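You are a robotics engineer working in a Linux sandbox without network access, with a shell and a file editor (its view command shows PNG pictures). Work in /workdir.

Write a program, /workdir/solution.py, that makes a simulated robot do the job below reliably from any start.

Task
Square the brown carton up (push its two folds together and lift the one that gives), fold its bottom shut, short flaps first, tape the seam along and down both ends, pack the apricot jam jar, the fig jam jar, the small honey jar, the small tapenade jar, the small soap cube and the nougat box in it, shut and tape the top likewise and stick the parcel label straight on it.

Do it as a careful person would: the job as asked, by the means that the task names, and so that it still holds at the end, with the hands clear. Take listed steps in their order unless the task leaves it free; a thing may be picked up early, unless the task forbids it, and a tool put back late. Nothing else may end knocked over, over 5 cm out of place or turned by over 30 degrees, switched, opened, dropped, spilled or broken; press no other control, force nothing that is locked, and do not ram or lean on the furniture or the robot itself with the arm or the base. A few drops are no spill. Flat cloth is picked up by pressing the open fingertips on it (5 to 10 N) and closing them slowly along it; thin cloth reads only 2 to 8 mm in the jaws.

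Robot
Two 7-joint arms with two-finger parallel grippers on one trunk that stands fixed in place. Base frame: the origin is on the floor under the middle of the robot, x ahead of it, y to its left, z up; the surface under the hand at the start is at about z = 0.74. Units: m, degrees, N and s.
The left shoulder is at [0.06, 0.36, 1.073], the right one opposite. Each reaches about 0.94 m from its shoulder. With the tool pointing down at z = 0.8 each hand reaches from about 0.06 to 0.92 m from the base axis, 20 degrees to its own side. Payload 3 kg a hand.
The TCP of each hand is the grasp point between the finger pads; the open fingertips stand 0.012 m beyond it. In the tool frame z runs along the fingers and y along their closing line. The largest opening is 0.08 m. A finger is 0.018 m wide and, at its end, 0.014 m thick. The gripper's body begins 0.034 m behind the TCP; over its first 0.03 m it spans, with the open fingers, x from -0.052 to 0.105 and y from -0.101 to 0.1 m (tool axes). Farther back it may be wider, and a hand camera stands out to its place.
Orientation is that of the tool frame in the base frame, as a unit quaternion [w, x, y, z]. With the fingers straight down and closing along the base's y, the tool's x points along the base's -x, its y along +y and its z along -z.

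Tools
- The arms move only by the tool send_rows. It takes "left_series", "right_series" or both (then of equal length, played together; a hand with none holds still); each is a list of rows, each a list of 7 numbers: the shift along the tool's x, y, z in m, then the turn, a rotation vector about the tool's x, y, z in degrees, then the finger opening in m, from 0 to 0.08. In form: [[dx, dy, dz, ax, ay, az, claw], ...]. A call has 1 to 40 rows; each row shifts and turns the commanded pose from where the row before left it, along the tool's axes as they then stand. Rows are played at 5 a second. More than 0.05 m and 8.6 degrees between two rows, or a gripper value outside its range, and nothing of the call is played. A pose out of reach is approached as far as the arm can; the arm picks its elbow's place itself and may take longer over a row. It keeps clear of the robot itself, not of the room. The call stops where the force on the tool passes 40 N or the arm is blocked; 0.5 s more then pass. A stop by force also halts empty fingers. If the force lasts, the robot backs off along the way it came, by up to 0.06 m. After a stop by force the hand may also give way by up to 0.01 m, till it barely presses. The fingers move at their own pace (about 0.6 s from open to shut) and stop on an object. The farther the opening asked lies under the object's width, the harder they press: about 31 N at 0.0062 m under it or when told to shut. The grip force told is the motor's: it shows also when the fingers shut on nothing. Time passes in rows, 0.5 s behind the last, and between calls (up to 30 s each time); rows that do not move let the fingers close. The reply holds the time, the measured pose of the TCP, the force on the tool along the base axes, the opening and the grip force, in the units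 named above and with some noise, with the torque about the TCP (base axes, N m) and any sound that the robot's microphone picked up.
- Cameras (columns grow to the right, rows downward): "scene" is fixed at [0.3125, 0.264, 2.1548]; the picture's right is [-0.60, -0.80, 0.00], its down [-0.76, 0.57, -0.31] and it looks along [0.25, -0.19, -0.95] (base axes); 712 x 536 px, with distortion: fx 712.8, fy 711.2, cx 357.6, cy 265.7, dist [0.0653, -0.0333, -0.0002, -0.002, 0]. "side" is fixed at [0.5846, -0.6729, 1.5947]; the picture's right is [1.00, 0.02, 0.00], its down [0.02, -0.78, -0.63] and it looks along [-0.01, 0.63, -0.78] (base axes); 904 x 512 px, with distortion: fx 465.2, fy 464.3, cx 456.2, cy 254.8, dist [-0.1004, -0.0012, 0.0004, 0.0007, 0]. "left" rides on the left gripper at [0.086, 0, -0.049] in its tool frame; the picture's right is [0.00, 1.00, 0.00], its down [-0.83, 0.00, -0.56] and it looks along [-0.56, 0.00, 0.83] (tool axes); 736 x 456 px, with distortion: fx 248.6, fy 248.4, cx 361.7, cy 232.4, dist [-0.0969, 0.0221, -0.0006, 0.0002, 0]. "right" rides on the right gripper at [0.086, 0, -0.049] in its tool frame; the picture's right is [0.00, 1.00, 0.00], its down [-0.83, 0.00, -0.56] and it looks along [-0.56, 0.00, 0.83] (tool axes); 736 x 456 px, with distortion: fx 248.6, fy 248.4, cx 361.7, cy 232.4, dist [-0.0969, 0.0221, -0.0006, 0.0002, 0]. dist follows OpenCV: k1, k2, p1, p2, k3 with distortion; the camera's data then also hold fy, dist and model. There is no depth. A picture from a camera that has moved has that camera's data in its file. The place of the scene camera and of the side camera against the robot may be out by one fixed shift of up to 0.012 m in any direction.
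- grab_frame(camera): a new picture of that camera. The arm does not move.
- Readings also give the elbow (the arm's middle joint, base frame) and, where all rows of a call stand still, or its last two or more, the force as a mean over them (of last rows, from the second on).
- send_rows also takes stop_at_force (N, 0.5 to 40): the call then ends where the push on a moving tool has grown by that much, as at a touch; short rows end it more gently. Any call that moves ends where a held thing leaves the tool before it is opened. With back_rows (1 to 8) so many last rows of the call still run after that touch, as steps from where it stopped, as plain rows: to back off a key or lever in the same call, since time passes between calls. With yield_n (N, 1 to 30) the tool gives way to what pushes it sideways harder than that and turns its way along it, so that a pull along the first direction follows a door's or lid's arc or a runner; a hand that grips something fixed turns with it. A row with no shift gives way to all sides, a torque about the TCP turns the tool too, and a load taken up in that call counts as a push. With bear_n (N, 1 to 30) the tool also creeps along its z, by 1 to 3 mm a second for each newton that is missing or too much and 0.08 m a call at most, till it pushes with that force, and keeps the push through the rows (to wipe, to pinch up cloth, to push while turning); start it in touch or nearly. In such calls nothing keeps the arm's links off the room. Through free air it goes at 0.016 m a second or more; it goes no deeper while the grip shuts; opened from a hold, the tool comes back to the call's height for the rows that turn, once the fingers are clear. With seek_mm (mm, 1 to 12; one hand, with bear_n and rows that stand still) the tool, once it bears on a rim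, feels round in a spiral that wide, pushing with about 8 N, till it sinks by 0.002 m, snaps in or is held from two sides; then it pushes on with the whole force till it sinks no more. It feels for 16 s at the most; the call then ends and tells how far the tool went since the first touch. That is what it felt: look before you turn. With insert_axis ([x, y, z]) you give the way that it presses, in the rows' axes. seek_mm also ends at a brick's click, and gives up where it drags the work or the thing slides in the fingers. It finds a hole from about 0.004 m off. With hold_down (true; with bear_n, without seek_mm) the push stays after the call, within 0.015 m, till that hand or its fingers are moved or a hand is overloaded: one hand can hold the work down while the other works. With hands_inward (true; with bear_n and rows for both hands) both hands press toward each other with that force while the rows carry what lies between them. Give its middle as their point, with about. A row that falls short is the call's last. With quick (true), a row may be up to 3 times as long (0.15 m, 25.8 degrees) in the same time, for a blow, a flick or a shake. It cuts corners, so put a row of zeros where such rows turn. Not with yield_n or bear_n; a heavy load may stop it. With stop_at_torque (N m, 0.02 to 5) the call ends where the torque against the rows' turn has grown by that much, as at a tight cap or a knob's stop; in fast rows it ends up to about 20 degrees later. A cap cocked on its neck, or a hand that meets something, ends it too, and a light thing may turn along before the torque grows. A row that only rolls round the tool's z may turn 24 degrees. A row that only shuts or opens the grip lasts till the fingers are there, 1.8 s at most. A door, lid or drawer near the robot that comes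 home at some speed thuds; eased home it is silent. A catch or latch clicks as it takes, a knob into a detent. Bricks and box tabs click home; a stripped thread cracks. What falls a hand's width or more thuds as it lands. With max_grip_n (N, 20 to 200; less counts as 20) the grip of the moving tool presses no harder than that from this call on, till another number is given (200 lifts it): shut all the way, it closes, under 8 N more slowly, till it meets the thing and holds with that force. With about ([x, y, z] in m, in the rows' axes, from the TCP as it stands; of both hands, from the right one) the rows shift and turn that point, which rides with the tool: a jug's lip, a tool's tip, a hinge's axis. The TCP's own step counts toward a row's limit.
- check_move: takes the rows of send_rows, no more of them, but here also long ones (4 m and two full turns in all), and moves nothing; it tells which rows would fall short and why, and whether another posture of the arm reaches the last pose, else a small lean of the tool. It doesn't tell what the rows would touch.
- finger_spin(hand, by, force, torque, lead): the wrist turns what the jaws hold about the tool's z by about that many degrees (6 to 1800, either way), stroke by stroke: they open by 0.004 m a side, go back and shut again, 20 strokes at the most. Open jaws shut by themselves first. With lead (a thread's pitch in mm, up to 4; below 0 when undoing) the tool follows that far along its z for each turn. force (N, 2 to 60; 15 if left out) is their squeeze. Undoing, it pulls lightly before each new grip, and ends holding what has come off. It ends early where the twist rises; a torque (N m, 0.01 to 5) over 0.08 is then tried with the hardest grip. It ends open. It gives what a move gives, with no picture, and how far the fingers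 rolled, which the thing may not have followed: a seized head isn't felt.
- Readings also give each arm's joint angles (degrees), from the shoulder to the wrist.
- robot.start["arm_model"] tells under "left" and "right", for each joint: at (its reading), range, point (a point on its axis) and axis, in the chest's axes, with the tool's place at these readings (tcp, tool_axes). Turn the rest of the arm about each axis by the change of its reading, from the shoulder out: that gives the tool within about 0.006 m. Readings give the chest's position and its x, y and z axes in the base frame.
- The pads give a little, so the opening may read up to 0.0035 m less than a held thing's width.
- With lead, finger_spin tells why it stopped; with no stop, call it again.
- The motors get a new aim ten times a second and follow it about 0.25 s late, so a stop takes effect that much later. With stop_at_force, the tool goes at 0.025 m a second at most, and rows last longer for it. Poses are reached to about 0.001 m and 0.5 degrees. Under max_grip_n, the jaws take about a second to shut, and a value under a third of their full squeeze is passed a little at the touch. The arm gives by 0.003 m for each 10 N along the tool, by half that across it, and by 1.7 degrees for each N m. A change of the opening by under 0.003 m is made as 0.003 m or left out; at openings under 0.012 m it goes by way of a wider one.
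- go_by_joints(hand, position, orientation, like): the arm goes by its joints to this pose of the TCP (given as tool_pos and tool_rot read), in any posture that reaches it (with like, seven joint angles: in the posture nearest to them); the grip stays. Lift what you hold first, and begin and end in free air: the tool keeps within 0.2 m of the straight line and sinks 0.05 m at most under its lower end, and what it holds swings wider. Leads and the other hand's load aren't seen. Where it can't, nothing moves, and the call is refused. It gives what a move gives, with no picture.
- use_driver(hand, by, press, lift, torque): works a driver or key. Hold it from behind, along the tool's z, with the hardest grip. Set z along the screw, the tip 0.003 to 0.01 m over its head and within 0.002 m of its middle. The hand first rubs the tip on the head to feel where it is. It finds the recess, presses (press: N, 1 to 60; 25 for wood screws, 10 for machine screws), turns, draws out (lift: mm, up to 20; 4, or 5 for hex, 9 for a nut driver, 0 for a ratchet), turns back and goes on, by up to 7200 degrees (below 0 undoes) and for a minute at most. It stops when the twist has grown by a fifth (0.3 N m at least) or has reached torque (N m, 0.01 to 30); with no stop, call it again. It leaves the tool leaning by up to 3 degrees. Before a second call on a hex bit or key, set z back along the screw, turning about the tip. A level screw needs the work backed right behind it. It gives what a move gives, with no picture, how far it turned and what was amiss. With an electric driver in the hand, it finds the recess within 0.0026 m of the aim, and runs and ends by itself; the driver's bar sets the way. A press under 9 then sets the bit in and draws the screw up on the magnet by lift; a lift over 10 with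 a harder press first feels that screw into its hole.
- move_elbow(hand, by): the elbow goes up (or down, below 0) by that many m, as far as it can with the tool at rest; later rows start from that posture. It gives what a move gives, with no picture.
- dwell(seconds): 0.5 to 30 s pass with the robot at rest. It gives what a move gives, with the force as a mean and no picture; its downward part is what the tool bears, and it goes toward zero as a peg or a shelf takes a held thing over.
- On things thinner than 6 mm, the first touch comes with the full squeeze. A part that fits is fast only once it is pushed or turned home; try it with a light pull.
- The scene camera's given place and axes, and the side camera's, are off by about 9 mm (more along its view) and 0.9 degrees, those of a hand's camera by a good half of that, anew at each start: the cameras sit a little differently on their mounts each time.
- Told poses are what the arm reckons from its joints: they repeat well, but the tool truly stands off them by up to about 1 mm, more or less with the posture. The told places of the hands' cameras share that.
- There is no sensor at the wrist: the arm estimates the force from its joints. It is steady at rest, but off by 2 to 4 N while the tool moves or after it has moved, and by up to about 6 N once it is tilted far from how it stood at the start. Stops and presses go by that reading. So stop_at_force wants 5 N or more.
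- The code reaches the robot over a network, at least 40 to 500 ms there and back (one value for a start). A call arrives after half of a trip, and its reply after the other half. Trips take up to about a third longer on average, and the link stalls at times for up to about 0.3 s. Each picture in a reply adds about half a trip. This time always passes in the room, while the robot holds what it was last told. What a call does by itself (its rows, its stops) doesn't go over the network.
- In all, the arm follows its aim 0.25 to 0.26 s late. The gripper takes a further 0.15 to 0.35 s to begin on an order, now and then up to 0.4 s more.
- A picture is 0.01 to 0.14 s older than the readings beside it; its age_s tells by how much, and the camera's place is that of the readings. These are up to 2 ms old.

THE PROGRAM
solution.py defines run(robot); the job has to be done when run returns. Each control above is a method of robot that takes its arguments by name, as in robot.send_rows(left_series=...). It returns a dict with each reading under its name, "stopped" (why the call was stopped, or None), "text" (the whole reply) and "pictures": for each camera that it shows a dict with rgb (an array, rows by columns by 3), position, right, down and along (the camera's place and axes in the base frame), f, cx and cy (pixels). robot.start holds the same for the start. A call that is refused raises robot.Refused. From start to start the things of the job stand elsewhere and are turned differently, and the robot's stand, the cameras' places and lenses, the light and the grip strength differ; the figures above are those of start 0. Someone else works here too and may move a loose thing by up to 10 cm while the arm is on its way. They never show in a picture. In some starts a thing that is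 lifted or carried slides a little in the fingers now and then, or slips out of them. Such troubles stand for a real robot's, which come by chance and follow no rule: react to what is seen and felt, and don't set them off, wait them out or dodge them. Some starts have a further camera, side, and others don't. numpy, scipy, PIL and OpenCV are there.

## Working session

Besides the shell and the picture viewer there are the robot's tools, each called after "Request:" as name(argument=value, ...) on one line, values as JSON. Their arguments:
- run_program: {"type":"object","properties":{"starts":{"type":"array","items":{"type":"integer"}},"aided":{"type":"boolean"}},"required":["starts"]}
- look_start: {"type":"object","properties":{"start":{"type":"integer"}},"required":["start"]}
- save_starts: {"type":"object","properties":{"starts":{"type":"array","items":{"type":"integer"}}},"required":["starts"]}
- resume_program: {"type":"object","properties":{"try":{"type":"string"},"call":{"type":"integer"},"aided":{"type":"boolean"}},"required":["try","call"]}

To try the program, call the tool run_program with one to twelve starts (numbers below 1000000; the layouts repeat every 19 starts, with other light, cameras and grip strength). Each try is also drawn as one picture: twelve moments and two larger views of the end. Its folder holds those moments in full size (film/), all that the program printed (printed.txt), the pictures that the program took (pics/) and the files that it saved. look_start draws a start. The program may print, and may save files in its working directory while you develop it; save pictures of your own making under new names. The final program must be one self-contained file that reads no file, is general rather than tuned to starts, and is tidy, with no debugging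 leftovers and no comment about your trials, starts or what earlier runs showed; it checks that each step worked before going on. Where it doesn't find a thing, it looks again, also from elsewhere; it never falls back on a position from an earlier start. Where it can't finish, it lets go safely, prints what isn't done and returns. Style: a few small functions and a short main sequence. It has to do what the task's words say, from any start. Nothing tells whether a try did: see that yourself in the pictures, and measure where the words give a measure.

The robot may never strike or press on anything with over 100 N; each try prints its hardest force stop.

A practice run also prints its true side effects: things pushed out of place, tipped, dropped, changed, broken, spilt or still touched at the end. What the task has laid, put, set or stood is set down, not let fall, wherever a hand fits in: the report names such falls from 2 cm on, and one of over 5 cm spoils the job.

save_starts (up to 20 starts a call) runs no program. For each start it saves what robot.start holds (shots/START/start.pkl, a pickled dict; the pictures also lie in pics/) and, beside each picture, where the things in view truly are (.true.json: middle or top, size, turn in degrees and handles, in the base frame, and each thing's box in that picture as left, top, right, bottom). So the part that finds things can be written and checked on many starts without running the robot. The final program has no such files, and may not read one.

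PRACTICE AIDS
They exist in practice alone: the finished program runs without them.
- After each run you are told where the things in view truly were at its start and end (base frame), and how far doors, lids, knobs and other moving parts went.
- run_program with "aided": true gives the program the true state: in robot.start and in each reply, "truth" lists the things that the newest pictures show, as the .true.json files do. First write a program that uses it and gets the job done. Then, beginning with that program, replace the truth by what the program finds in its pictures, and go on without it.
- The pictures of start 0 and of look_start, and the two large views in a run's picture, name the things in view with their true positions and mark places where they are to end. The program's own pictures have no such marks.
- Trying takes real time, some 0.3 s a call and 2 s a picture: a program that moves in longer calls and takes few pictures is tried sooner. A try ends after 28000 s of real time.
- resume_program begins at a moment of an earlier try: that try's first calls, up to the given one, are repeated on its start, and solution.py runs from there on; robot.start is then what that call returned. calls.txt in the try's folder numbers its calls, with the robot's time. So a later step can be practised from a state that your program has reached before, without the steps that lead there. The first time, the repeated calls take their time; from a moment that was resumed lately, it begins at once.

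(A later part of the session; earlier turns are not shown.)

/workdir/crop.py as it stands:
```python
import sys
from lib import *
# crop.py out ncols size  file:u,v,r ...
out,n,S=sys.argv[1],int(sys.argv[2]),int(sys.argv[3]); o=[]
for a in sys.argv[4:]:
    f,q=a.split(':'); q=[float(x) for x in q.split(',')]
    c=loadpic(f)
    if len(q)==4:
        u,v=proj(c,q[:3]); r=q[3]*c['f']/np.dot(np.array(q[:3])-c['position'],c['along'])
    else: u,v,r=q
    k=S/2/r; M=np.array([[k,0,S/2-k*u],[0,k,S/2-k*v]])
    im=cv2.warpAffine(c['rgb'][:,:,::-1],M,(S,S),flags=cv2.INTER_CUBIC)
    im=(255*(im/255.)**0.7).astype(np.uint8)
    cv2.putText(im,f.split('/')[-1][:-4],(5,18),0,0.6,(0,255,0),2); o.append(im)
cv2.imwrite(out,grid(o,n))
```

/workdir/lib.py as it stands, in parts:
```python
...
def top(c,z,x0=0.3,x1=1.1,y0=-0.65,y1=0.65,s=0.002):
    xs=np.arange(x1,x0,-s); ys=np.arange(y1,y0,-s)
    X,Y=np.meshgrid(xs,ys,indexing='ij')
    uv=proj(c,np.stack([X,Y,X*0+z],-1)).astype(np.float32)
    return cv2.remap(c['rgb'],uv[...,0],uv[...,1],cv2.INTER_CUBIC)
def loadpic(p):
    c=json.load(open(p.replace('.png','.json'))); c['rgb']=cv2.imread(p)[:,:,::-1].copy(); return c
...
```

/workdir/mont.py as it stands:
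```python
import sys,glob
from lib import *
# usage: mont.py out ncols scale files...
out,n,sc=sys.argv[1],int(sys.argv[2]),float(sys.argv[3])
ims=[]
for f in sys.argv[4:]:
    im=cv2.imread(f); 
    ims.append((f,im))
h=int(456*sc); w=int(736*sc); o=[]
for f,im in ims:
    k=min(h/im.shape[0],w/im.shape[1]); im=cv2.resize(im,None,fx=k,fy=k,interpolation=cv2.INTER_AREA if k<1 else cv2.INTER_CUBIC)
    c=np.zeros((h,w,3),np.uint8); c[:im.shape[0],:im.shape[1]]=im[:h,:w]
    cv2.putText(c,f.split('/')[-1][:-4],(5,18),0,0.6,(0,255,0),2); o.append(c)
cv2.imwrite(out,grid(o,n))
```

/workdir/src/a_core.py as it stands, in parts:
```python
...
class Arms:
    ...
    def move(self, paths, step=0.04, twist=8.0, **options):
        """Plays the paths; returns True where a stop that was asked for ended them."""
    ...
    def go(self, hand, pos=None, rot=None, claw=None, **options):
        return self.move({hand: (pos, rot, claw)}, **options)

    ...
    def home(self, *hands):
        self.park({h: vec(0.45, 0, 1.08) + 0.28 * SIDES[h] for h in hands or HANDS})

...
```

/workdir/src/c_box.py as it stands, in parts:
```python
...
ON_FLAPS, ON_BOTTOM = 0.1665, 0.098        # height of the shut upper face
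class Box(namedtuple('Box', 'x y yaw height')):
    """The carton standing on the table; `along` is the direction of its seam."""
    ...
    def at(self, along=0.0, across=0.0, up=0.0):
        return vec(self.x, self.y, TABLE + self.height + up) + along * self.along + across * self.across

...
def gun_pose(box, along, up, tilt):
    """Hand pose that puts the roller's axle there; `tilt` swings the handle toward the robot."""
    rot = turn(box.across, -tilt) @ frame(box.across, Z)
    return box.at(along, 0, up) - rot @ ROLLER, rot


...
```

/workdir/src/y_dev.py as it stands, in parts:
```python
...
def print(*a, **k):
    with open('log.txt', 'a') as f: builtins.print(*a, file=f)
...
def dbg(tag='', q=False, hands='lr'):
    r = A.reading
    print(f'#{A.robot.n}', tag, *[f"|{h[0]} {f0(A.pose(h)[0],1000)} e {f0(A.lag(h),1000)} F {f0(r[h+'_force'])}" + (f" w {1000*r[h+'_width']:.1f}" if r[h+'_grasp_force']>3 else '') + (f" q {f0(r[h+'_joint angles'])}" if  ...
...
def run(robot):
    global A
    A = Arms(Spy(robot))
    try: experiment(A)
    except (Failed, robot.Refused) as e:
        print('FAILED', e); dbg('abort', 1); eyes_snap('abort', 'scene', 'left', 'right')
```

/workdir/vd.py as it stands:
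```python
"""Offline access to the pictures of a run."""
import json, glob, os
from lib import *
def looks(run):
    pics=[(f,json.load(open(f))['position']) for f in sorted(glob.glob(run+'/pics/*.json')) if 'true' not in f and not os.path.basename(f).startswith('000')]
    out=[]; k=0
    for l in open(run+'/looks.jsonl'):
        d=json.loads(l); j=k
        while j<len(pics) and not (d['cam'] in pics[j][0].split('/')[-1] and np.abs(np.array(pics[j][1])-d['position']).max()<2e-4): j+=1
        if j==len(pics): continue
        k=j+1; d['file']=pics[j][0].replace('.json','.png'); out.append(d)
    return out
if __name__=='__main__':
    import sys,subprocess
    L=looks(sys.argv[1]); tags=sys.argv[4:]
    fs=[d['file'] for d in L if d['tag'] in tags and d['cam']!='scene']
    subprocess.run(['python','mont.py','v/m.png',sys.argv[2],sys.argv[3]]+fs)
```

View /workdir/v/m.png

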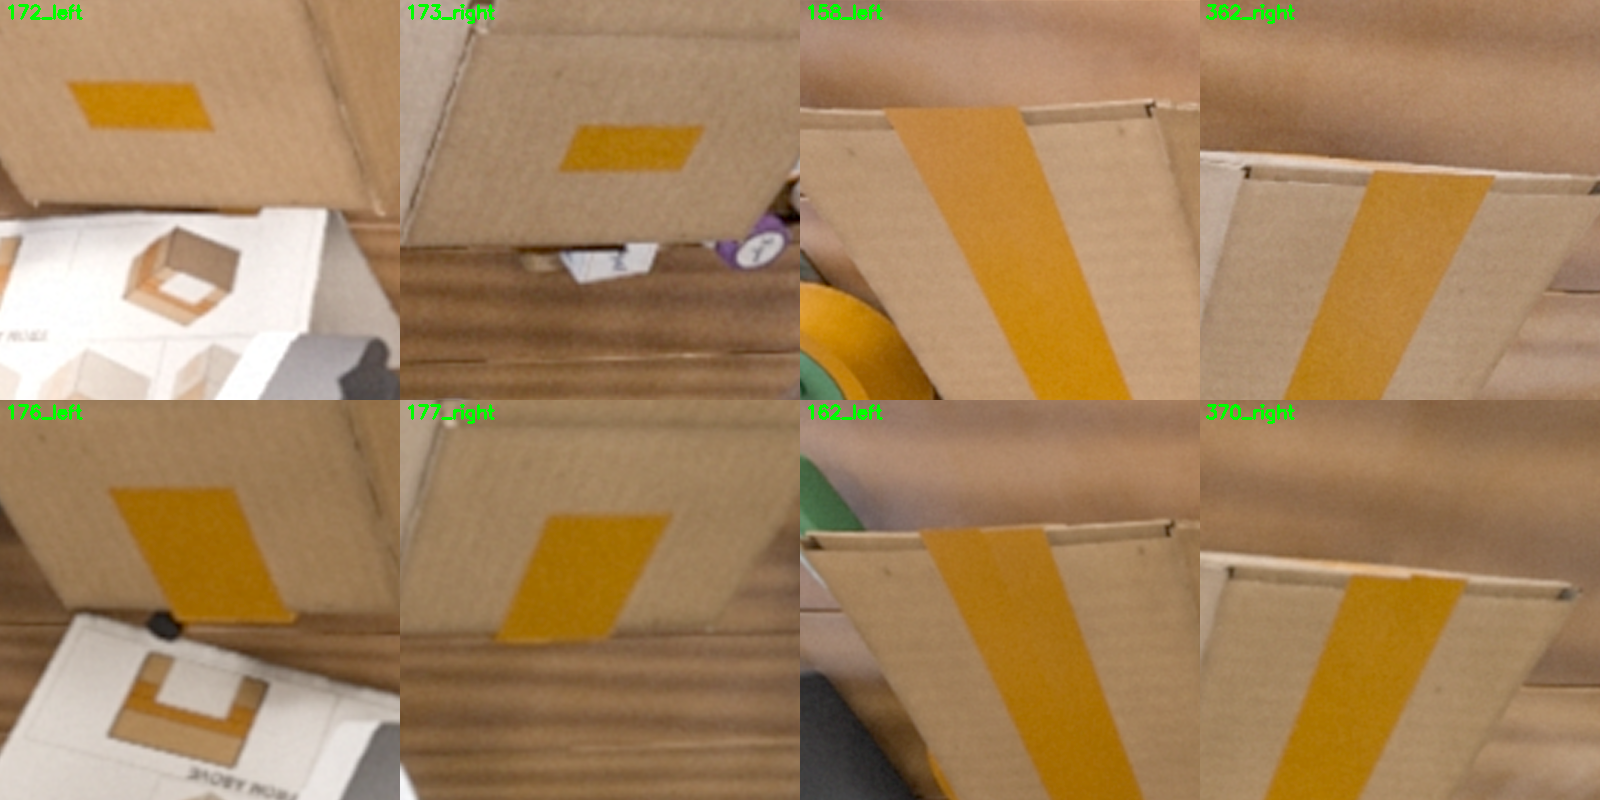

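```bash
cd /workdir && for s in 6 15; do echo == $s; awk '/gun up/{f=1} /_taped/{f=0; print "--"} f' runs/056_start$s/log.txt | sed -e 's/| th.*//' -e "s/'heard: //;s/'roll', //;s/[']//g" | tr '\n' ' ' | sed -e 's/#/\n#/g;s/NOTE [0-9]* //g' | awk '{printf "%s ; ", $0} END{print ""}' | sed 's/  */ /g' | fold -w 220; done
```

```text
== 6
 ; #97 gun up |r 556,-416,799 e -1,2,0 F -0,2,-4 w 21.8 ; #100 (131,-42, -17,9,16) ; #101 (125,-42, -18,4,4) ; #102 (113,-42, 11,9,0) ; #103 (111,-42, 27,10,-1) [rip] ; #104 (110,-42, 32,5,-9) ; #105 (109,-42, 36,6,-8) [
rip] ; #106 (109,-2, 35,2,-11) ; #107 (103,14, -10,5,4) [rip] ; #108 (95,11, -21,13,22) ; #109 (95,10, -26,11,31) [rip, rip] ; #110 (36,10, -22,8,30) ; #111 flank |l 580,-14,922 e -1,-0,4 F -2,-2,10 |r 688,-69,1103 e -0,
2,2 F -1,-1,5 w 21.8 [rip, rip, rip, rip, rip] [rip] ; #113 (-93,9, 0,11,24) ; #114 (-124,-5, -9,19,9) ; #115 (-115,-5, -29,23,-1) ; #116 (-114,-5, -29,25,-15) [snap, rip] ; #117 (-112,-42, -40,18,-21) [snap] ; #118 (-11
3,-42, -46,17,-9) ; #119 (-182,30, 10,15,15) -- ; #282 gun up |r 558,-414,800 e 0,0,1 F 1,0,-4 w 21.8 ; #285 (131,-42, -3,6,-2) ; #286 (125,-42, 3,4,2) ; #287 (113,-42, 11,-3,2) ; #288 (109,-42, 45,3,-8) [rip] ; #289 (10
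8,-42, 53,-2,-14) ; #290 (107,-42, 59,2,-7) [rip] ; #291 (107,-2, 45,0,-1) ; #292 (102,14, -0,7,-1) ; #293 (94,11, 3,1,3) ; #294 (94,9, -2,-5,17) [rip] ; #295 (94,8, -8,-0,24) [rip, rip] ; #296 (36,8, -16,0,21) ; #297 fl
ank |l 556,-19,853 e 0,2,4 F -1,-1,4 |r 662,-79,1032 e -0,0,1 F -1,-2,8 w 21.8 [rip, rip, rip, rip, rip] [rip] ; #299 (-94,7, 25,-4,23) ; #300 (-125,-5, 2,-7,-4) ; #301 (-116,-5, 1,-3,2) [rip] ; #302 (-113,-5, -12,-0,-17
) ; #303 (-112,-5, -23,0,-26) [rip] ; #304 (-111,-42, -35,4,-33) [snap] ; #305 (-112,-42, -35,-1,-15) ; #306 (-181,30, 16,-12,2) -- ; 
== 15
 ; #98 gun up |r 563,-193,798 e 0,0,-1 F -2,1,-5 w 21.9 ; #101 (131,-42, 6,4,4) ; #102 (125,-42, 3,1,-0) ; #103 (113,-42, 2,-3,-5) ; #104 (108,-42, 43,-5,-7) ; #105 (107,-42, 53,-8,-13) ; #106 (106,-42, 60,-5,-12) ; #107
 (106,-2, 48,-11,-7) ; #108 (101,14, 8,-0,-6) ; #109 (93,11, 11,4,6) [rip] ; #110 (93,10, 2,5,18) ; #111 (93,9, -1,5,28) [rip, rip] ; #112 (36,9, 6,5,28) ; #113 flank |l 583,69,921 e -1,0,4 F -4,-2,8 |r 692,11,1102 e 2,1
,2 F 0,-2,3 w 21.9 [rip, rip, rip, rip, rip] [rip] ; #115 (-95,8, 24,10,13) ; #116 (-126,-5, 14,10,-9) ; #117 (-117,-5, 12,8,-8) ; #118 (-115,-5, -6,15,-20) ; #119 (-114,-5, -3,12,-27) [rip] ; #120 (-113,-5, -9,16,-31) [
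rip] ; #121 (-111,-42, -11,12,-29) [snap] ; #122 (-112,-42, -7,14,-16) ; #123 (-181,30, 31,22,-8) -- ; #286 gun up |r 563,-186,799 e 0,1,-0 F -3,-1,-5 w 21.9 ; #289 (131,-42, -11,14,-0) ; #290 (125,-42, 3,10,4) ; #291 (1
13,-42, 18,7,-2) [rip] ; #292 (110,-42, 44,11,-8) ; #293 (109,-42, 47,6,-13) ; #294 (108,-42, 51,8,-7) ; #295 (107,-42, 59,7,-11) [rip] ; #296 (107,-2, 40,13,-3) ; #297 (101,14, -9,13,4) [rip] ; #298 (93,11, -14,14,15) ;
 #299 (93,10, -18,18,24) ; #300 (93,9, -23,14,32) [rip, rip] ; #301 (36,9, -17,19,30) ; #302 flank |l 558,72,852 e -0,-0,3 F -2,-1,3 |r 662,12,1034 e 0,2,2 F 0,-3,3 w 21.9 [rip, rip, rip, rip, rip] [rip] ; #304 (-95,8, 2
1,19,14) ; #305 (-126,-5, -4,8,-3) ; #306 (-117,-5, -4,21,-9) ; #307 (-114,-5, -11,16,-9) [rip] ; #308 (-113,-5, -20,19,-21) ; #309 (-112,-5, -21,15,-17) ; #310 (-111,-5, -23,13,-18) ; #311 (-110,-5, -24,19,-13) [rip, sn
ap, rip] ; #312 (-108,-42, -17,20,-18) [snap] ; #313 (-109,-42, -26,25,-15) ; #314 (-178,30, 13,21,4) -- ; 
```

```bash
cd /workdir && python - <<'E'
from vd import *
import subprocess
o=[]
for r in ('6','15'):
    L=looks('runs/056_start'+r)
    for d in L:
        if d['tag'] in('gun','label') and d['cam']=='right':
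            print(d['file'],d['tag'],d['truth'].get('green tape gun'))
L=looks('runs/056_start6'); f=lambda t:[d['file'] for d in L if d['tag']==t and d['cam']!='scene']
o=[f('gun')[0]+':0.66,-0.40,0.77,0.06',f('label')[0]+':0.66,-0.41,0.77,0.06',f('packed')[0]+':0.66,-0.41,0.77,0.05',f('label_held')[0]+':0.66,-0.41,0.77,0.07']
L=looks('runs/056_start15')
o+=[f('gun')[0]+':0.66,-0.17,0.77,0.06',f('label')[0]+':0.66,-0.17,0.77,0.06']
subprocess.run(['python','crop.py','v/m.png','3','560']+o)
E
ls; ls v | head -80
```

```text
runs/056_start6/pics/118_right.png gun None
runs/056_start6/pics/323_right.png gun None
runs/056_start6/pics/366_right.png label {'name': 'green tape gun', 'centre': [0.605, -0.397, 0.769], 'size': [0.307, 0.125, 0.058], 'yaw': 1.0, 'tilt': 0, 'foot_top_z': [0.74, 0.798], 'handles': [[0.512, -0.416, 0.769]]}
runs/056_start15/pics/119_right.png gun None
runs/056_start15/pics/327_right.png gun None
runs/056_start15/pics/374_right.png label {'name': 'green tape gun', 'centre': [0.609, -0.162, 0.769], 'size': [0.307, 0.125, 0.058], 'yaw': 8.0, 'tilt': 0, 'foot_top_z': [0.74, 0.798], 'handles': [[0.519, -0.192, 0.769]]}
B
L
__pycache__
base.py
chk.py
crop.py
e.py
gt.py
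kin.py
lay.py
lib.py
mont.py
pics
runs
shots
solution.py
sq.py
src
start0
t.py
t1.py
t2.py
v
vd.py
a.png
b.png
lay.png
m.png
m0.png
m12.png
m18.png
m6.png
```

View /workdir/v/m.png

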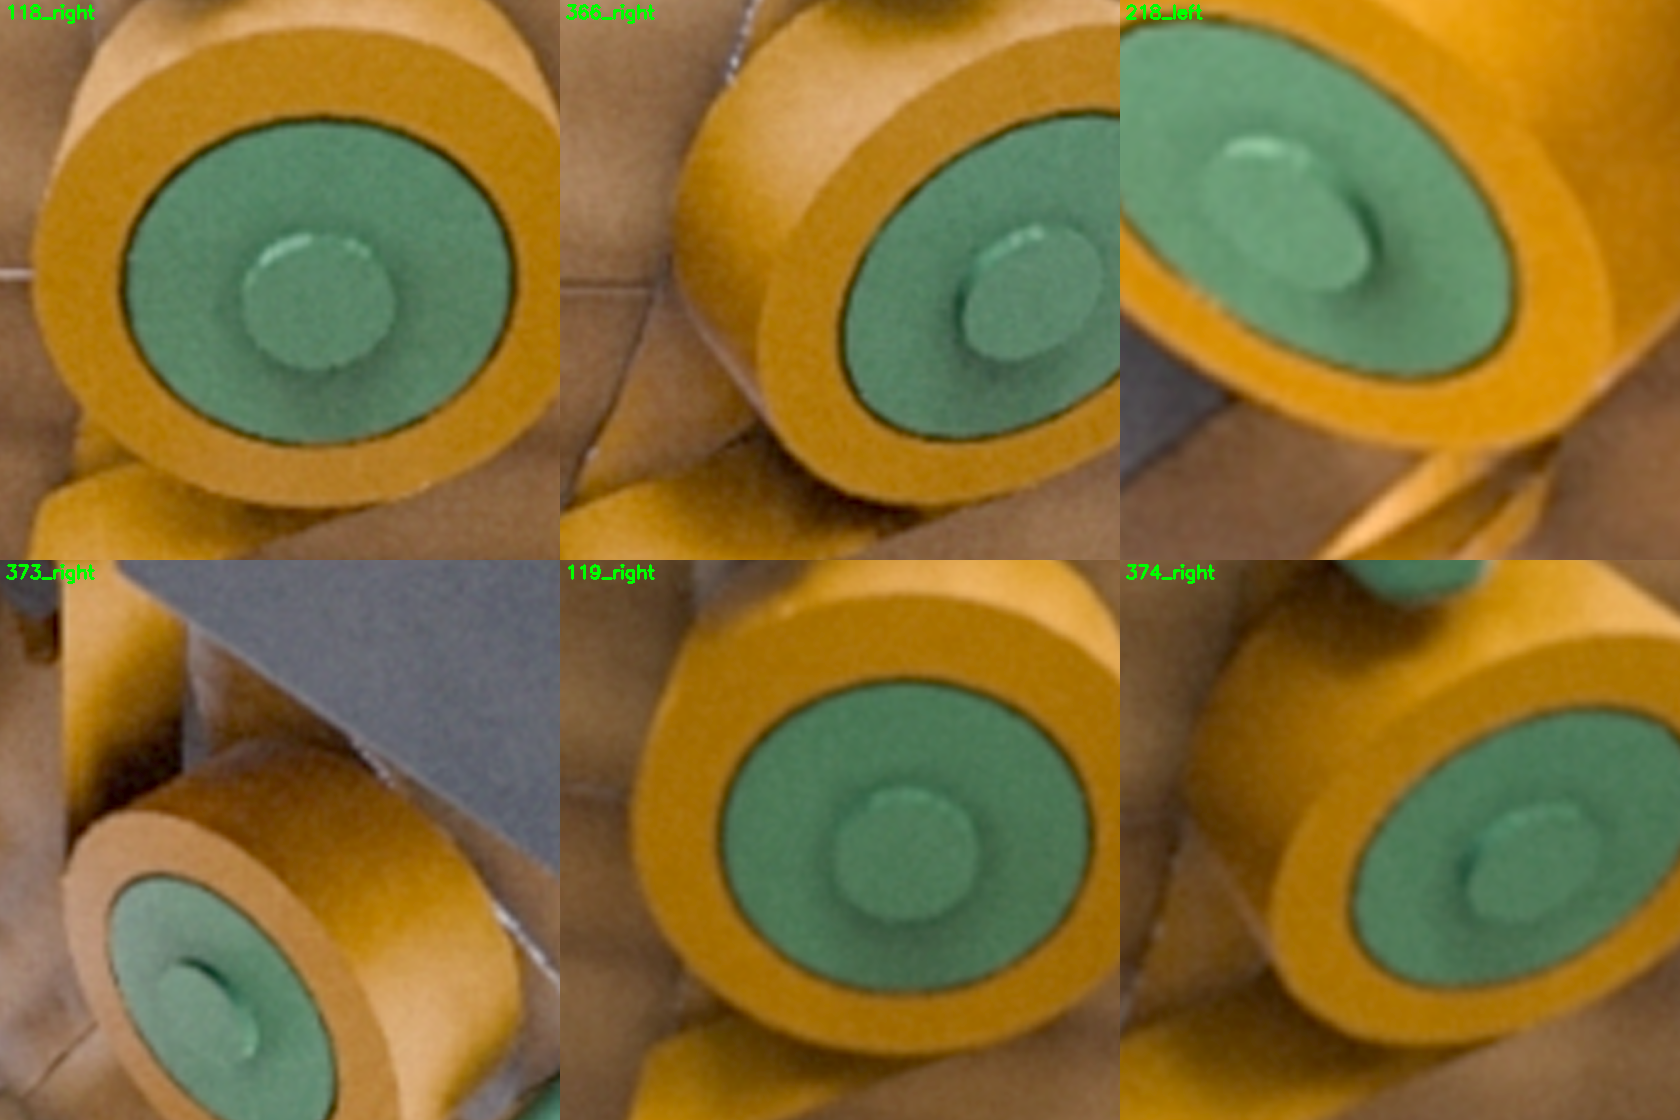

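```bash
cd /workdir && A=runs/056_start6/pics; B=runs/056_start15/pics; python crop.py v/m.png 3 520 $A/118_right.png:0.735,-0.44,0.77,0.06 $A/366_right.png:0.735,-0.44,0.77,0.06 $A/218_left.png:0.735,-0.44,0.77,0.06 $B/119_right.png:0.745,-0.19,0.77,0.06 $B/374_right.png:0.745,-0.19,0.77,0.06 $B/011_right.png:0.745,-0.19,0.77,0.06 ; ls $B | head -40 | tr '\n' ' '
```

```text
000_left.json 000_left.png 000_right.json 000_right.png 000_scene.json 000_scene.png 000_side.json 000_side.png 002_left.json 002_left.png 003_right.json 003_right.png 006_left.json 006_left.png 007_right.json 007_right.png 009_left.json 009_left.png 010_right.json 010_right.png 013_left.json 013_left.png 014_right.json 014_right.png 016_left.json 016_left.png 017_right.json 017_right.png 020_left.json 020_left.png 021_right.json 021_right.png 030_left.json 030_left.png 031_right.json 031_right.png 057_left.json 057_left.png 058_right.json 058_right.png Traceback (most recent call last):
  File "/workdir/crop.py", line 7, in <module>
    c=loadpic(f)
  File "/workdir/lib.py", line 20, in loadpic
    c=json.load(open(p.replace('.png','.json'))); c['rgb']=cv2.imread(p)[:,:,::-1].copy(); return c
                ~~~~^^^^^^^^^^^^^^^^^^^^^^^^^^^
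FileNotFoundError: [Errno 2] No such file or directory: 'runs/056_start15/pics/011_right.json'
```

View /workdir/v/m.png

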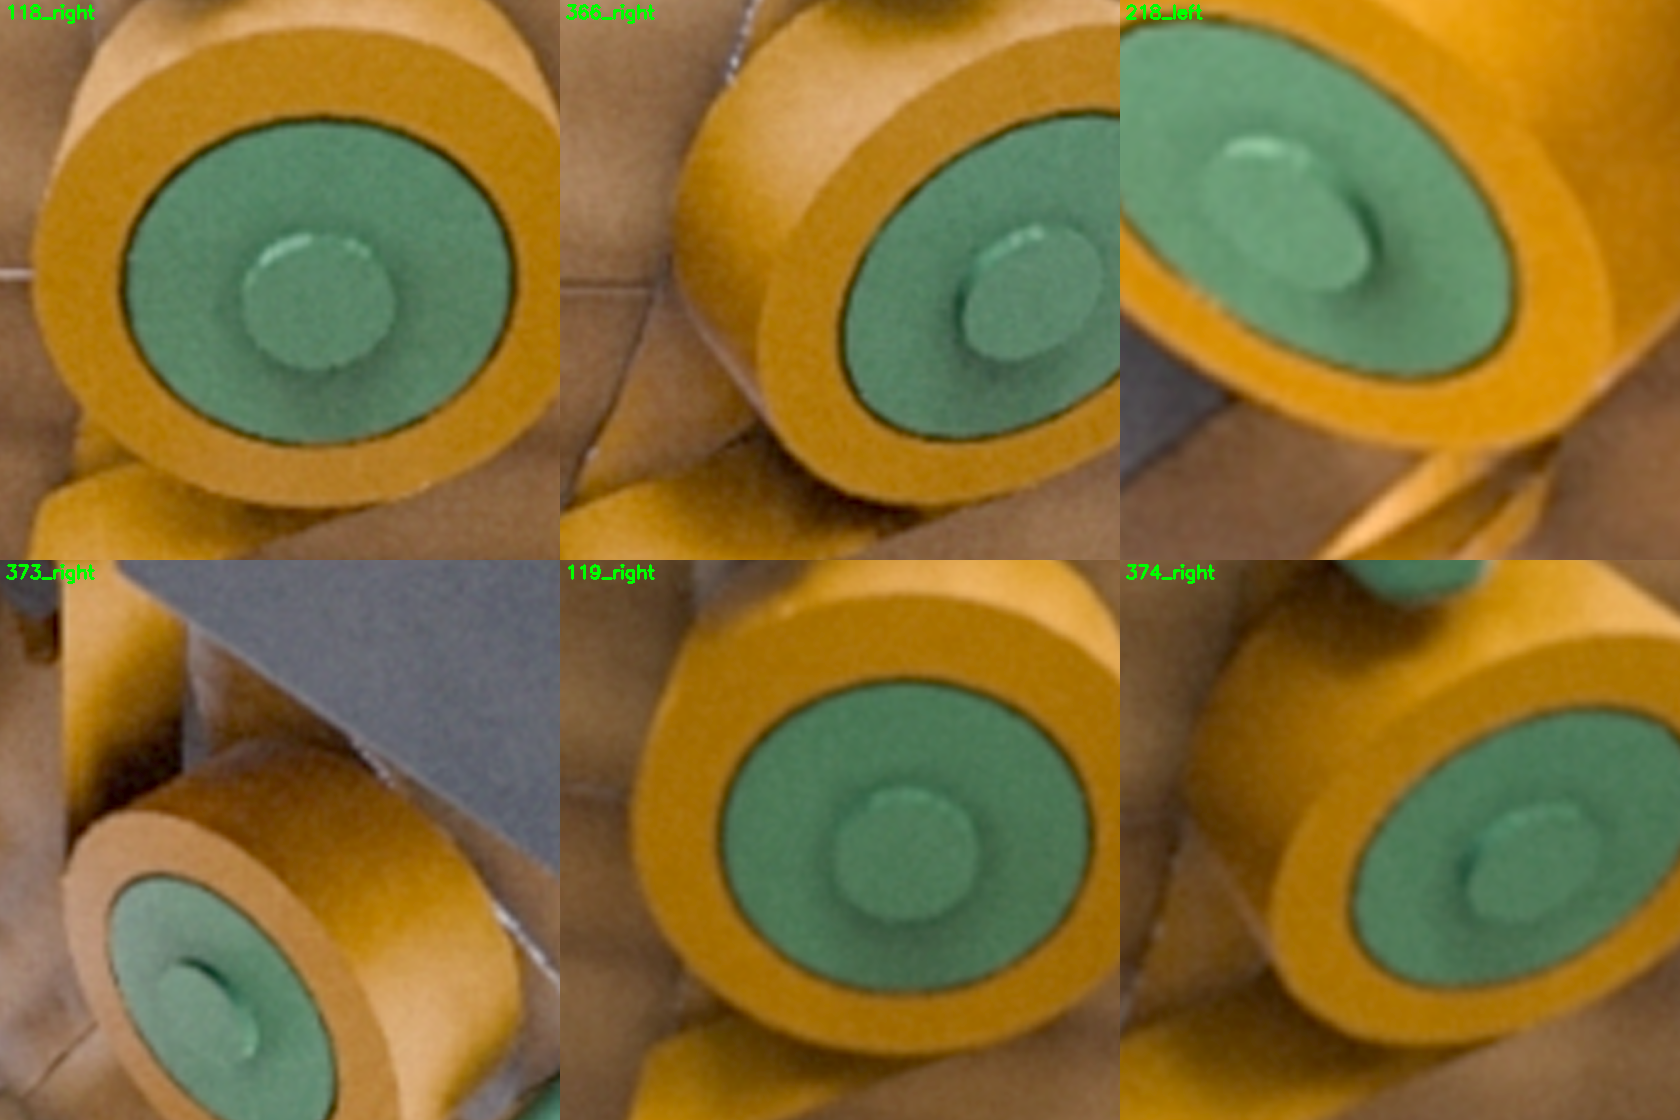

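```bash
cd /workdir && A=runs/056_start6/pics; B=runs/056_start15/pics; python crop.py v/m.png 3 440 $A/118_right.png:0.735,-0.44,0.77,0.06 $A/366_right.png:0.735,-0.44,0.77,0.06 $A/218_left.png:0.735,-0.44,0.77,0.06 $B/119_right.png:0.745,-0.19,0.77,0.06 $B/374_right.png:0.745,-0.19,0.77,0.06 $B/010_right.png:0.745,-0.19,0.77,0.06
```

```text
(no output)
```

View /workdir/v/m.png

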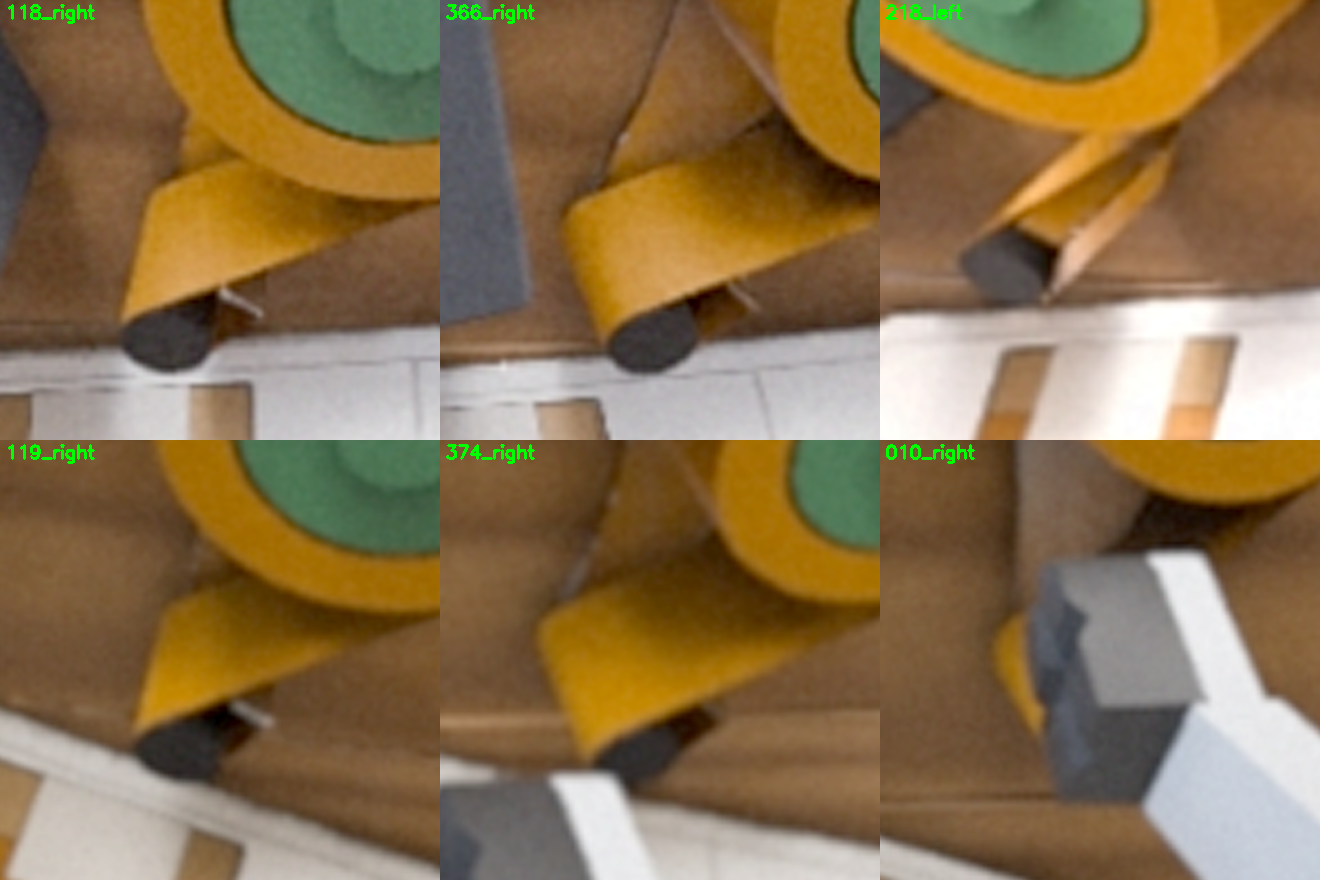

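```bash
cd /workdir && for f in $(grep -l snap runs/*/log.txt); do echo "== $f"; grep -B2 -A1 "snap" $f | sed -e 's/| th.*//' -e "s/'heard: //;s/'roll', //;s/[']//g;s/NOTE [0-9]* //" | cut -c1-90 | tr '\n' ';' | sed 's/  */ /g' | cut -c1-420; echo; done
```

```text
== runs/022_start13/log.txt
#153 |l 574,107,920 e 2,-1,6 F 0,1,15 |r 313,54,982 e -2,2,-1 F -4,0,-5 w 21.9 g 45 ;50 roller 456,53,858 e -1,1,-1 F 2,1,-3 T -25,46,49 w 21.9 gun -47,17,-3 46,-0,-2 ;NOTE [snap];42 roller 455,53,858 e -2,1,-2 F -1,1,-5 T -5,57,35 w 21.9 gun -48,16,-3 46,-0,-3 ;

== runs/034_start13/log.txt
#294 ([0.095, 0.01, -10.0], -2,-0,0) |l 507,46,852 e -1,0,6 F 1,2,19 |r 733,42,1030 e -1,1;#295 ([0.033, 0.009, -5.0], -2,1,0) |l 507,46,852 e -1,0,6 F 3,1,17 |r 655,42,1034 e -1,1,; [snap, rip];#296 flank |l 552,102,852 e -1,0,7 F -4,0,19 |r 655,42,1034 e -1,1,0 F 2,-1,-2 w 21.9 ;--;#299 ([-0.113, -0.008, 60.0], -3,-0,-1) |l 552,103,852 e -1,0,7 F -4,0,21 |r 312,41,957 e ;#300 ([-0.112, -0.068, 60.0], -4,0,-0) |l 55

== runs/035_start13/log.txt
#315 ([-0.113, -0.055, 42.0], 155,29,122, -48,-196,24) |r 362,43,952 e 3,2,3 F -2,0,14 w 2;#316 ([-0.118, -0.055, 36.0], 178,39,124, -53,-222,31) |r 374,44,962 e 2,2,4 F -0,-0,17 w ; [rip, snap];#317 ([-0.183, 0.03, 20.0], 28,14,-8, -43,14,57) |r 359,42,1058 e 1,1,-1 F 3,1,-3 w 21.9 ;

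== runs/036_start13/log.txt
#306 ([-0.1117, -0.042, 50.0], -34,14,-27, -21,69,28) |r 338,43,942 e -1,2,-1 F -2,-1,-5 w;#307 ([-0.1117, -0.042, 44.0], -32,28,-16, -58,97,25) |r 354,44,955 e -1,3,-0 F -3,-1,-2 w; [snap];#308 ([-0.1117, -0.042, 40.0], -48,19,-22, -7,111,12) |r 365,44,962 e -2,2,-0 F -6,2,-5 w ;

== runs/054_start11/log.txt
 [rip];#119 (-104,-42, -43,15,-41) ; [snap];#120 (-106,-42, -35,11,-27) ;

== runs/056_start15/log.txt
 [rip];#121 (-111,-42, -11,12,-29) ; [snap];#122 (-112,-42, -7,14,-16) ;--;#310 (-111,-5, -23,13,-18) ;#311 (-110,-5, -24,19,-13) ; [rip, snap, rip];#312 (-108,-42, -17,20,-18) ; [snap];#313 (-109,-42, -26,25,-15) ;

== runs/056_start6/log.txt
#115 (-115,-5, -29,23,-1) ;#116 (-114,-5, -29,25,-15) ; [snap, rip];#117 (-112,-42, -40,18,-21) ; [snap];#118 (-113,-42, -46,17,-9) ;--; [rip];#304 (-111,-42, -35,4,-33) ; [snap];#305 (-112,-42, -35,-1,-15) ;
```

```bash
cd /workdir && for r in 022_start13 034_start13 035_start13 036_start13 054_start11; do echo "== $r"; cat runs/$r/log.txt | sed -e 's/| th.*//' -e "s/'heard: //;s/'roll', //;s/[']//g;s/NOTE [0-9]* //;s/|l [^|]*//;s/T [-0-9,]*//" | grep -B8 -A6 "snap" | cut -c1-100| sed 's/  */ /g' ; done
```

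```text
== 022_start13
NOTE [rip]
 roller 455,54,897 e -5,2,-4 F -3,1,-2 w 21.9 gun -48,17,-2 46,0,-2 
NOTE [rip]
-0.03 roller 455,54,875 e -6,2,-4 F -5,-2,-1 w 21.9 gun -48,17,-2 45,0,-2 
NOTE [rip]
-0.05 roller 455,54,854 e -6,2,-5 F -4,0,-5 w 21.9 gun -48,17,-3 46,1,-2 
#153 |r 313,54,982 e -2,2,-1 F -4,0,-5 w 21.9 g 45 
50 roller 456,53,858 e -1,1,-1 F 2,1,-3 w 21.9 gun -47,17,-3 46,-0,-2 
NOTE [snap]
42 roller 455,53,858 e -2,1,-2 F -1,1,-5 w 21.9 gun -48,16,-3 46,-0,-3 
36 roller 453,53,858 e -2,1,-1 F 1,-1,-5 w 21.9 gun -48,17,-3 46,0,-2 
30 roller 450,53,858 e -1,1,-1 F 1,-1,-4 w 21.9 gun -48,17,-3 46,0,-2 
24 roller 447,53,859 e -2,1,-0 F -4,0,2 w 21.9 gun -48,17,-2 46,1,-2 
 roller 439,53,849 e -0,1,-0 F -2,-0,-1 w 21.9 gun -48,17,-2 45,0,-3 
 roller 409,53,848 e 0,1,-1 F 1,-1,-5 w 21.9 gun -48,17,-3 46,-0,-2 
== 034_start13
#278 rest |r 612,-108,957 e -1,1,-1 F 1,1,0 
#286 gun |r 573,-214,770 e -1,-0,0 F -1,1,0 w 21.9 
Box(x=0.573, y=0.041, yaw=0.0, height=0.098)
#291 ([0.123, -0.045, -10.0], -0,1,0) |r 762,42,976 e -1,1,0 F 2,-0,-4 w 21.9 
#292 ([0.112, -0.045, -10.0], 2,0,-1) |r 751,42,976 e -0,1,0 F 3,0,-3 w 21.9 
#293 ([0.112, -0.005, -10.0], 2,1,-1) |r 751,42,1015 e 0,1,-0 F 5,-0,-4 w 21.9 
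#294 ([0.095, 0.01, -10.0], -2,-0,0) |r 733,42,1030 e -1,1,0 F 1,2,-4 w 21.9 
#295 ([0.033, 0.009, -5.0], -2,1,0) |r 655,42,1034 e -1,1,-0 F 2,-2,-2 w 21.9 
 [snap, rip]
#296 flank |r 655,42,1034 e -1,1,0 F 2,-1,-2 w 21.9 
 [rip, rip, rip, rip]
#298 ([-0.097, 0.009, 55.0], -2,0,0) |r 340,41,987 e -1,0,1 F 0,0,-4 w 21.9 
#299 ([-0.113, -0.008, 60.0], -3,-0,-1) |r 312,41,957 e -2,-0,1 F -1,-1,-2 w 21.9 
#300 ([-0.112, -0.068, 60.0], -4,0,-0) |r 313,42,898 e -2,1,1 F -1,-1,-4 w 21.9 
 [snap, rip, snap]
#301 ([-0.118, -0.068, 36.0], -3,0,1) |r 370,42,946 e -3,1,1 F -4,-2,-1 w 21.9 
#302 ([-0.183, 0.03, 20.0], 0,0,1) |r 357,41,1061 e -1,0,1 F 2,0,-3 w 21.9 
rd: snap, ripheard: rip, rip, rip, ripheard: snap, rip, snap
#312 posture left |r 451,-279,1081 e 1,1,1 F 0,1,-0 q -20,-30,28,144,15,65,-2 
 parcel label [0.64, -0.364, 0.815] -76.0 0
 label feeder [0.665, -0.358, 0.777] -76.0 0
 label feeder [0.665, -0.358, 0.777] -76.0 0
{name: parcel label, centre: [0.64, -0.364, 0.815], size: [0.076, 0.114, 0.0], yaw: -76.0, tilt: 0, 
== 035_start13
#309 ([-0.111, -0.008, 60.0], 29,28,103, -48,-76,28) |r 313,44,959 e -3,3,3 F -13,-2,16 w 21.9 
#310 ([-0.11, -0.03, 60.0], -11,65,115, -41,-107,63) |r 309,44,937 e -8,3,3 F -23,-2,21 w 24.3 
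#311 ([-0.11, -0.055, 60.0], -14,70,116, -2,-143,62) |r 308,44,912 e -9,3,2 F -24,-3,17 w 27.6 
#313 ([-0.113, -0.055, 54.0], 124,31,120, -23,-183,42) |r 331,44,926 e 3,3,2 F 1,0,7 w 28.5 
 [rip]
#314 ([-0.113, -0.055, 48.0], 144,31,127, -37,-201,37) |r 346,43,940 e 3,2,3 F 1,-0,11 w 28.8 
#315 ([-0.113, -0.055, 42.0], 155,29,122, -48,-196,24) |r 362,43,952 e 3,2,3 F -2,0,14 w 29.4 
#316 ([-0.118, -0.055, 36.0], 178,39,124, -53,-222,31) |r 374,44,962 e 2,2,4 F -0,-0,17 w 30.3 
 [rip, snap]
#317 ([-0.183, 0.03, 20.0], 28,14,-8, -43,14,57) |r 359,42,1058 e 1,1,-1 F 3,1,-3 w 21.9 
#322 posture left |r 499,-199,1099 e -1,1,-1 F 1,1,-4 w 21.9 q -32,-4,24,141,86,96,41 
== 036_start13
#302 ([-0.1252, -0.005, 60.0], -10,24,-6, -31,31,58) |r 302,44,957 e -0,2,0 F 2,-1,-3 w 21.9 
 [rip]
#303 ([-0.1142, -0.005, 60.0], -17,24,-18, -18,83,15) |r 312,43,956 e -0,2,-0 F -4,-2,-5 w 21.9 
#304 ([-0.11, -0.005, 60.0], -56,24,-29, -19,115,23) |r 314,43,957 e -3,2,0 F -6,-0,-4 w 21.9 
 [rip]
#305 ([-0.1097, -0.042, 60.0], -58,16,-46, -34,108,22) |r 315,43,918 e -3,2,-1 F -5,-1,-3 w 21.9 
#306 ([-0.1117, -0.042, 50.0], -34,14,-27, -21,69,28) |r 338,43,942 e -1,2,-1 F -2,-1,-5 w 21.9 
#307 ([-0.1117, -0.042, 44.0], -32,28,-16, -58,97,25) |r 354,44,955 e -1,3,-0 F -3,-1,-2 w 21.9 
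 [snap]
#308 ([-0.1117, -0.042, 40.0], -48,19,-22, -7,111,12) |r 365,44,962 e -2,2,-0 F -6,2,-5 w 21.9 
#309 ([-0.1117, -0.042, 36.0], -64,19,-24, -24,136,37) |r 376,43,968 e -2,2,-0 F -6,-2,-2 w 21.9 
#310 ([-0.1797, 0.03, 20.0], 14,24,1, -30,7,9) |r 361,43,1056 e 0,2,-0 F 0,-1,-4 w 21.9 
#317 posture left |r 451,-277,1080 e 1,3,0 F 0,1,-0 q -20,-30,29,144,16,64,-1 
#320 |r 451,-277,1080 e 1,3,0 F 1,1,-2 
== 054_start11
#114 (-113,-5, -27,6,-37) 
 [rip]
#115 (-110,-5, -41,1,-52) 
#116 (-107,-5, -44,10,-43) 
#117 (-106,-5, -45,9,-51) 
#118 (-104,-5, -59,8,-53) 
 [rip]
#119 (-104,-42, -43,15,-41) 
 [snap]
#120 (-106,-42, -35,11,-27) 
#121 (-174,30, 13,20,-12) 
#128 posture left |r 554,-197,1075 e -0,0,-2 F -1,-1,1 q -17,-6,34,124,4,61,16 
#130 (b_taped, 562,-1, 1, off, -13,-4) 
#132 squeezed |r 481,-85,888 e 1,-4,-2 F -2,-12,1 q -62,-55,102,154,-25,-23,-1 
 [right hand out of reach, approached as far as the arm can: row 21 (row 21: the arm would meet the
```

```bash
cd /workdir && B=runs/056_start15/pics; ls $B | grep png | tail -8 | tr '\n' ' '; python - <<'E'
from vd import *
import subprocess
o=[]
for r,y in (('15',0.013),('6',-0.079)):
  L=looks('runs/056_start'+r)
  o+=[d['file']+':0.473,%f,0.81,0.08'%y for d in L if d['tag'] in('label_near','abort','label_held','label') and d['cam']!='scene'][:4]
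print(o)
subprocess.run(['python','crop.py','v/m.png','4','400']+o)
c=loadpic('runs/056_start6/pics/118_right.png')
im=top(c,0.793,0.70,0.78,-0.48,-0.39,0.0002)
cv2.imwrite('v/a.png',im[:,:,::-1])
E
```

```text
369_left.png 370_right.png 372_right.png 374_right.png 376_right.png 378_scene.png 379_left.png 380_right.png ['runs/056_start15/pics/374_right.png:0.473,0.013000,0.81,0.08', 'runs/056_start15/pics/376_right.png:0.473,0.013000,0.81,0.08', 'runs/056_start15/pics/379_left.png:0.473,0.013000,0.81,0.08', 'runs/056_start15/pics/380_right.png:0.473,0.013000,0.81,0.08', 'runs/056_start6/pics/366_right.png:0.473,-0.079000,0.81,0.08', 'runs/056_start6/pics/368_right.png:0.473,-0.079000,0.81,0.08', 'runs/056_start6/pics/373_right.png:0.473,-0.079000,0.81,0.08', 'runs/056_start6/pics/379_left.png:0.473,-0.079000,0.81,0.08']
```

View /workdir/v/m.png

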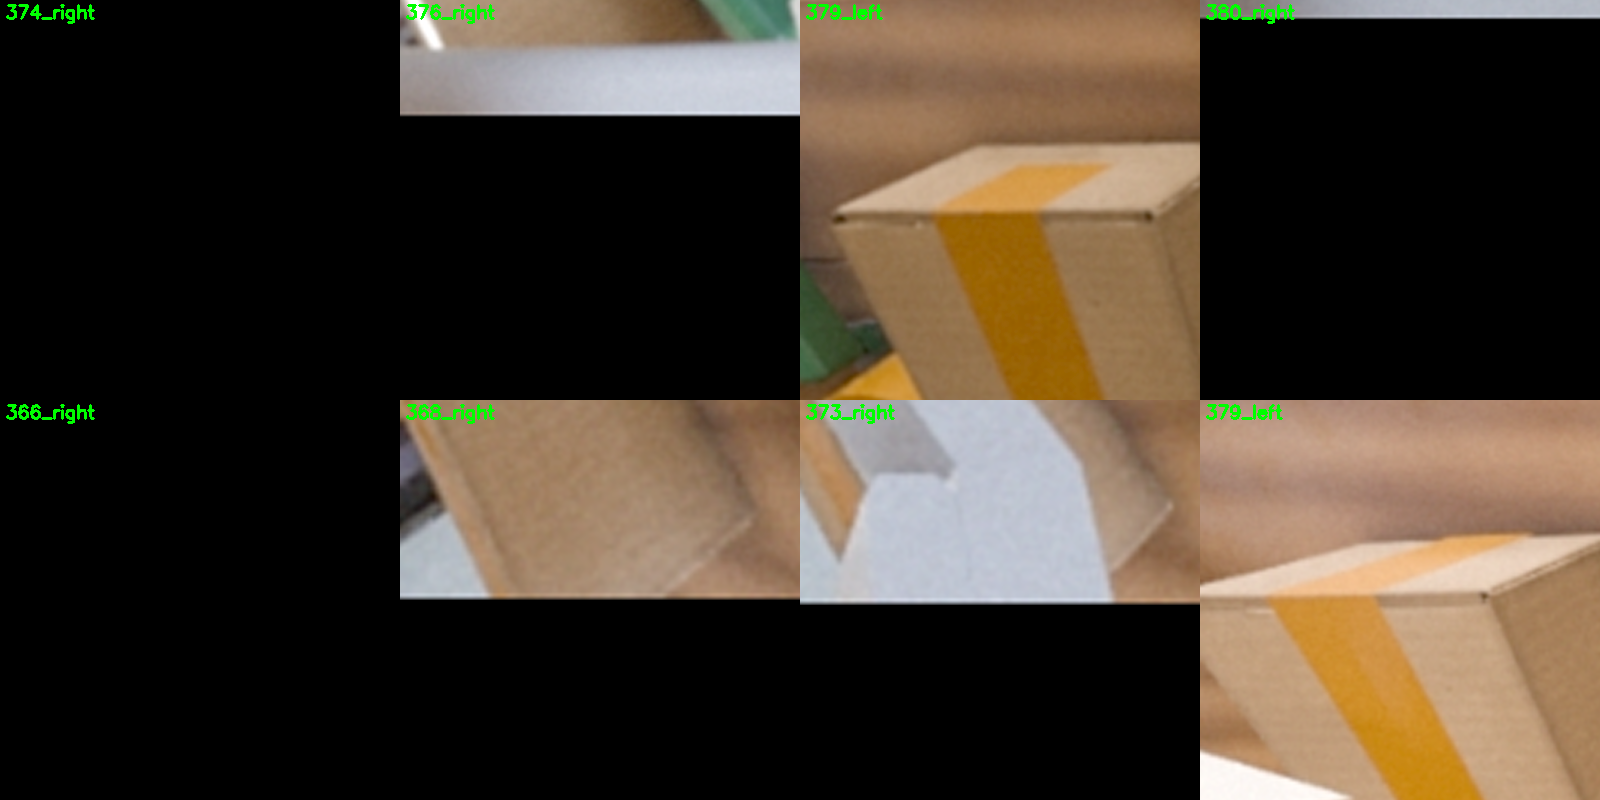

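View /workdir/v/a.png

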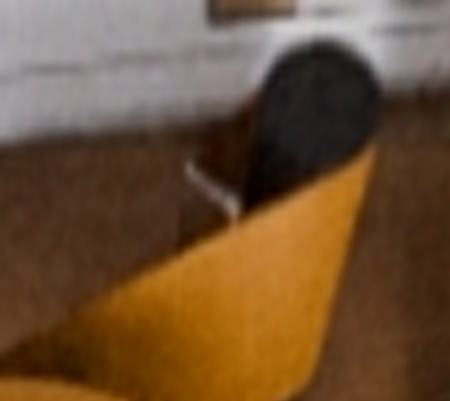

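```bash
cd /workdir && cat > e.py <<'E'
CALL0=0
def experiment(a):
    a.home()
    for x,y,h in ((0.6,-0.08,ON_FLAPS),(0.6,0.04,ON_FLAPS),(0.572,0.045,ON_BOTTOM),(0.572,-0.02,ON_BOTTOM),(0.572,-0.08,ON_BOTTOM)):
        box=Box(x,y,0,h); print(box)
        try:
            a.go('left',box.at(0,0.3,0.2))
            a.go('right', gun_pose(box, 0.133, 0.08, -10)[0] - 0.12 * box.across, gun_pose(box, 0, 0, -10)[1])
            a.move({'right':[gun_pose(box,*p) for p in ((0.133,0.06,-10),(0.115,-0.052,-10))]}); dbg('far',1,'r')
            a.move({'right':[gun_pose(box,*p) for p in ((0.11,0.012,-10),(0.036,0.012,-5),(-0.047,0.012,20),(-0.095,0.012,55),(-0.124,0,60))]})
            for t in (60,66,72,78):
                a.move({'right':[gun_pose(box,*p) for p in ((-0.124,0,t),(-0.115,-0.052,t))]},0.02); dbg(t,1,'r')
        except Failed as e: dbg(str(e),1,'r')
        a.move({'right':[gun_pose(box,-0.15,0.05,20)]}); a.home('right')
E
./B
```

```text
(no output)
```

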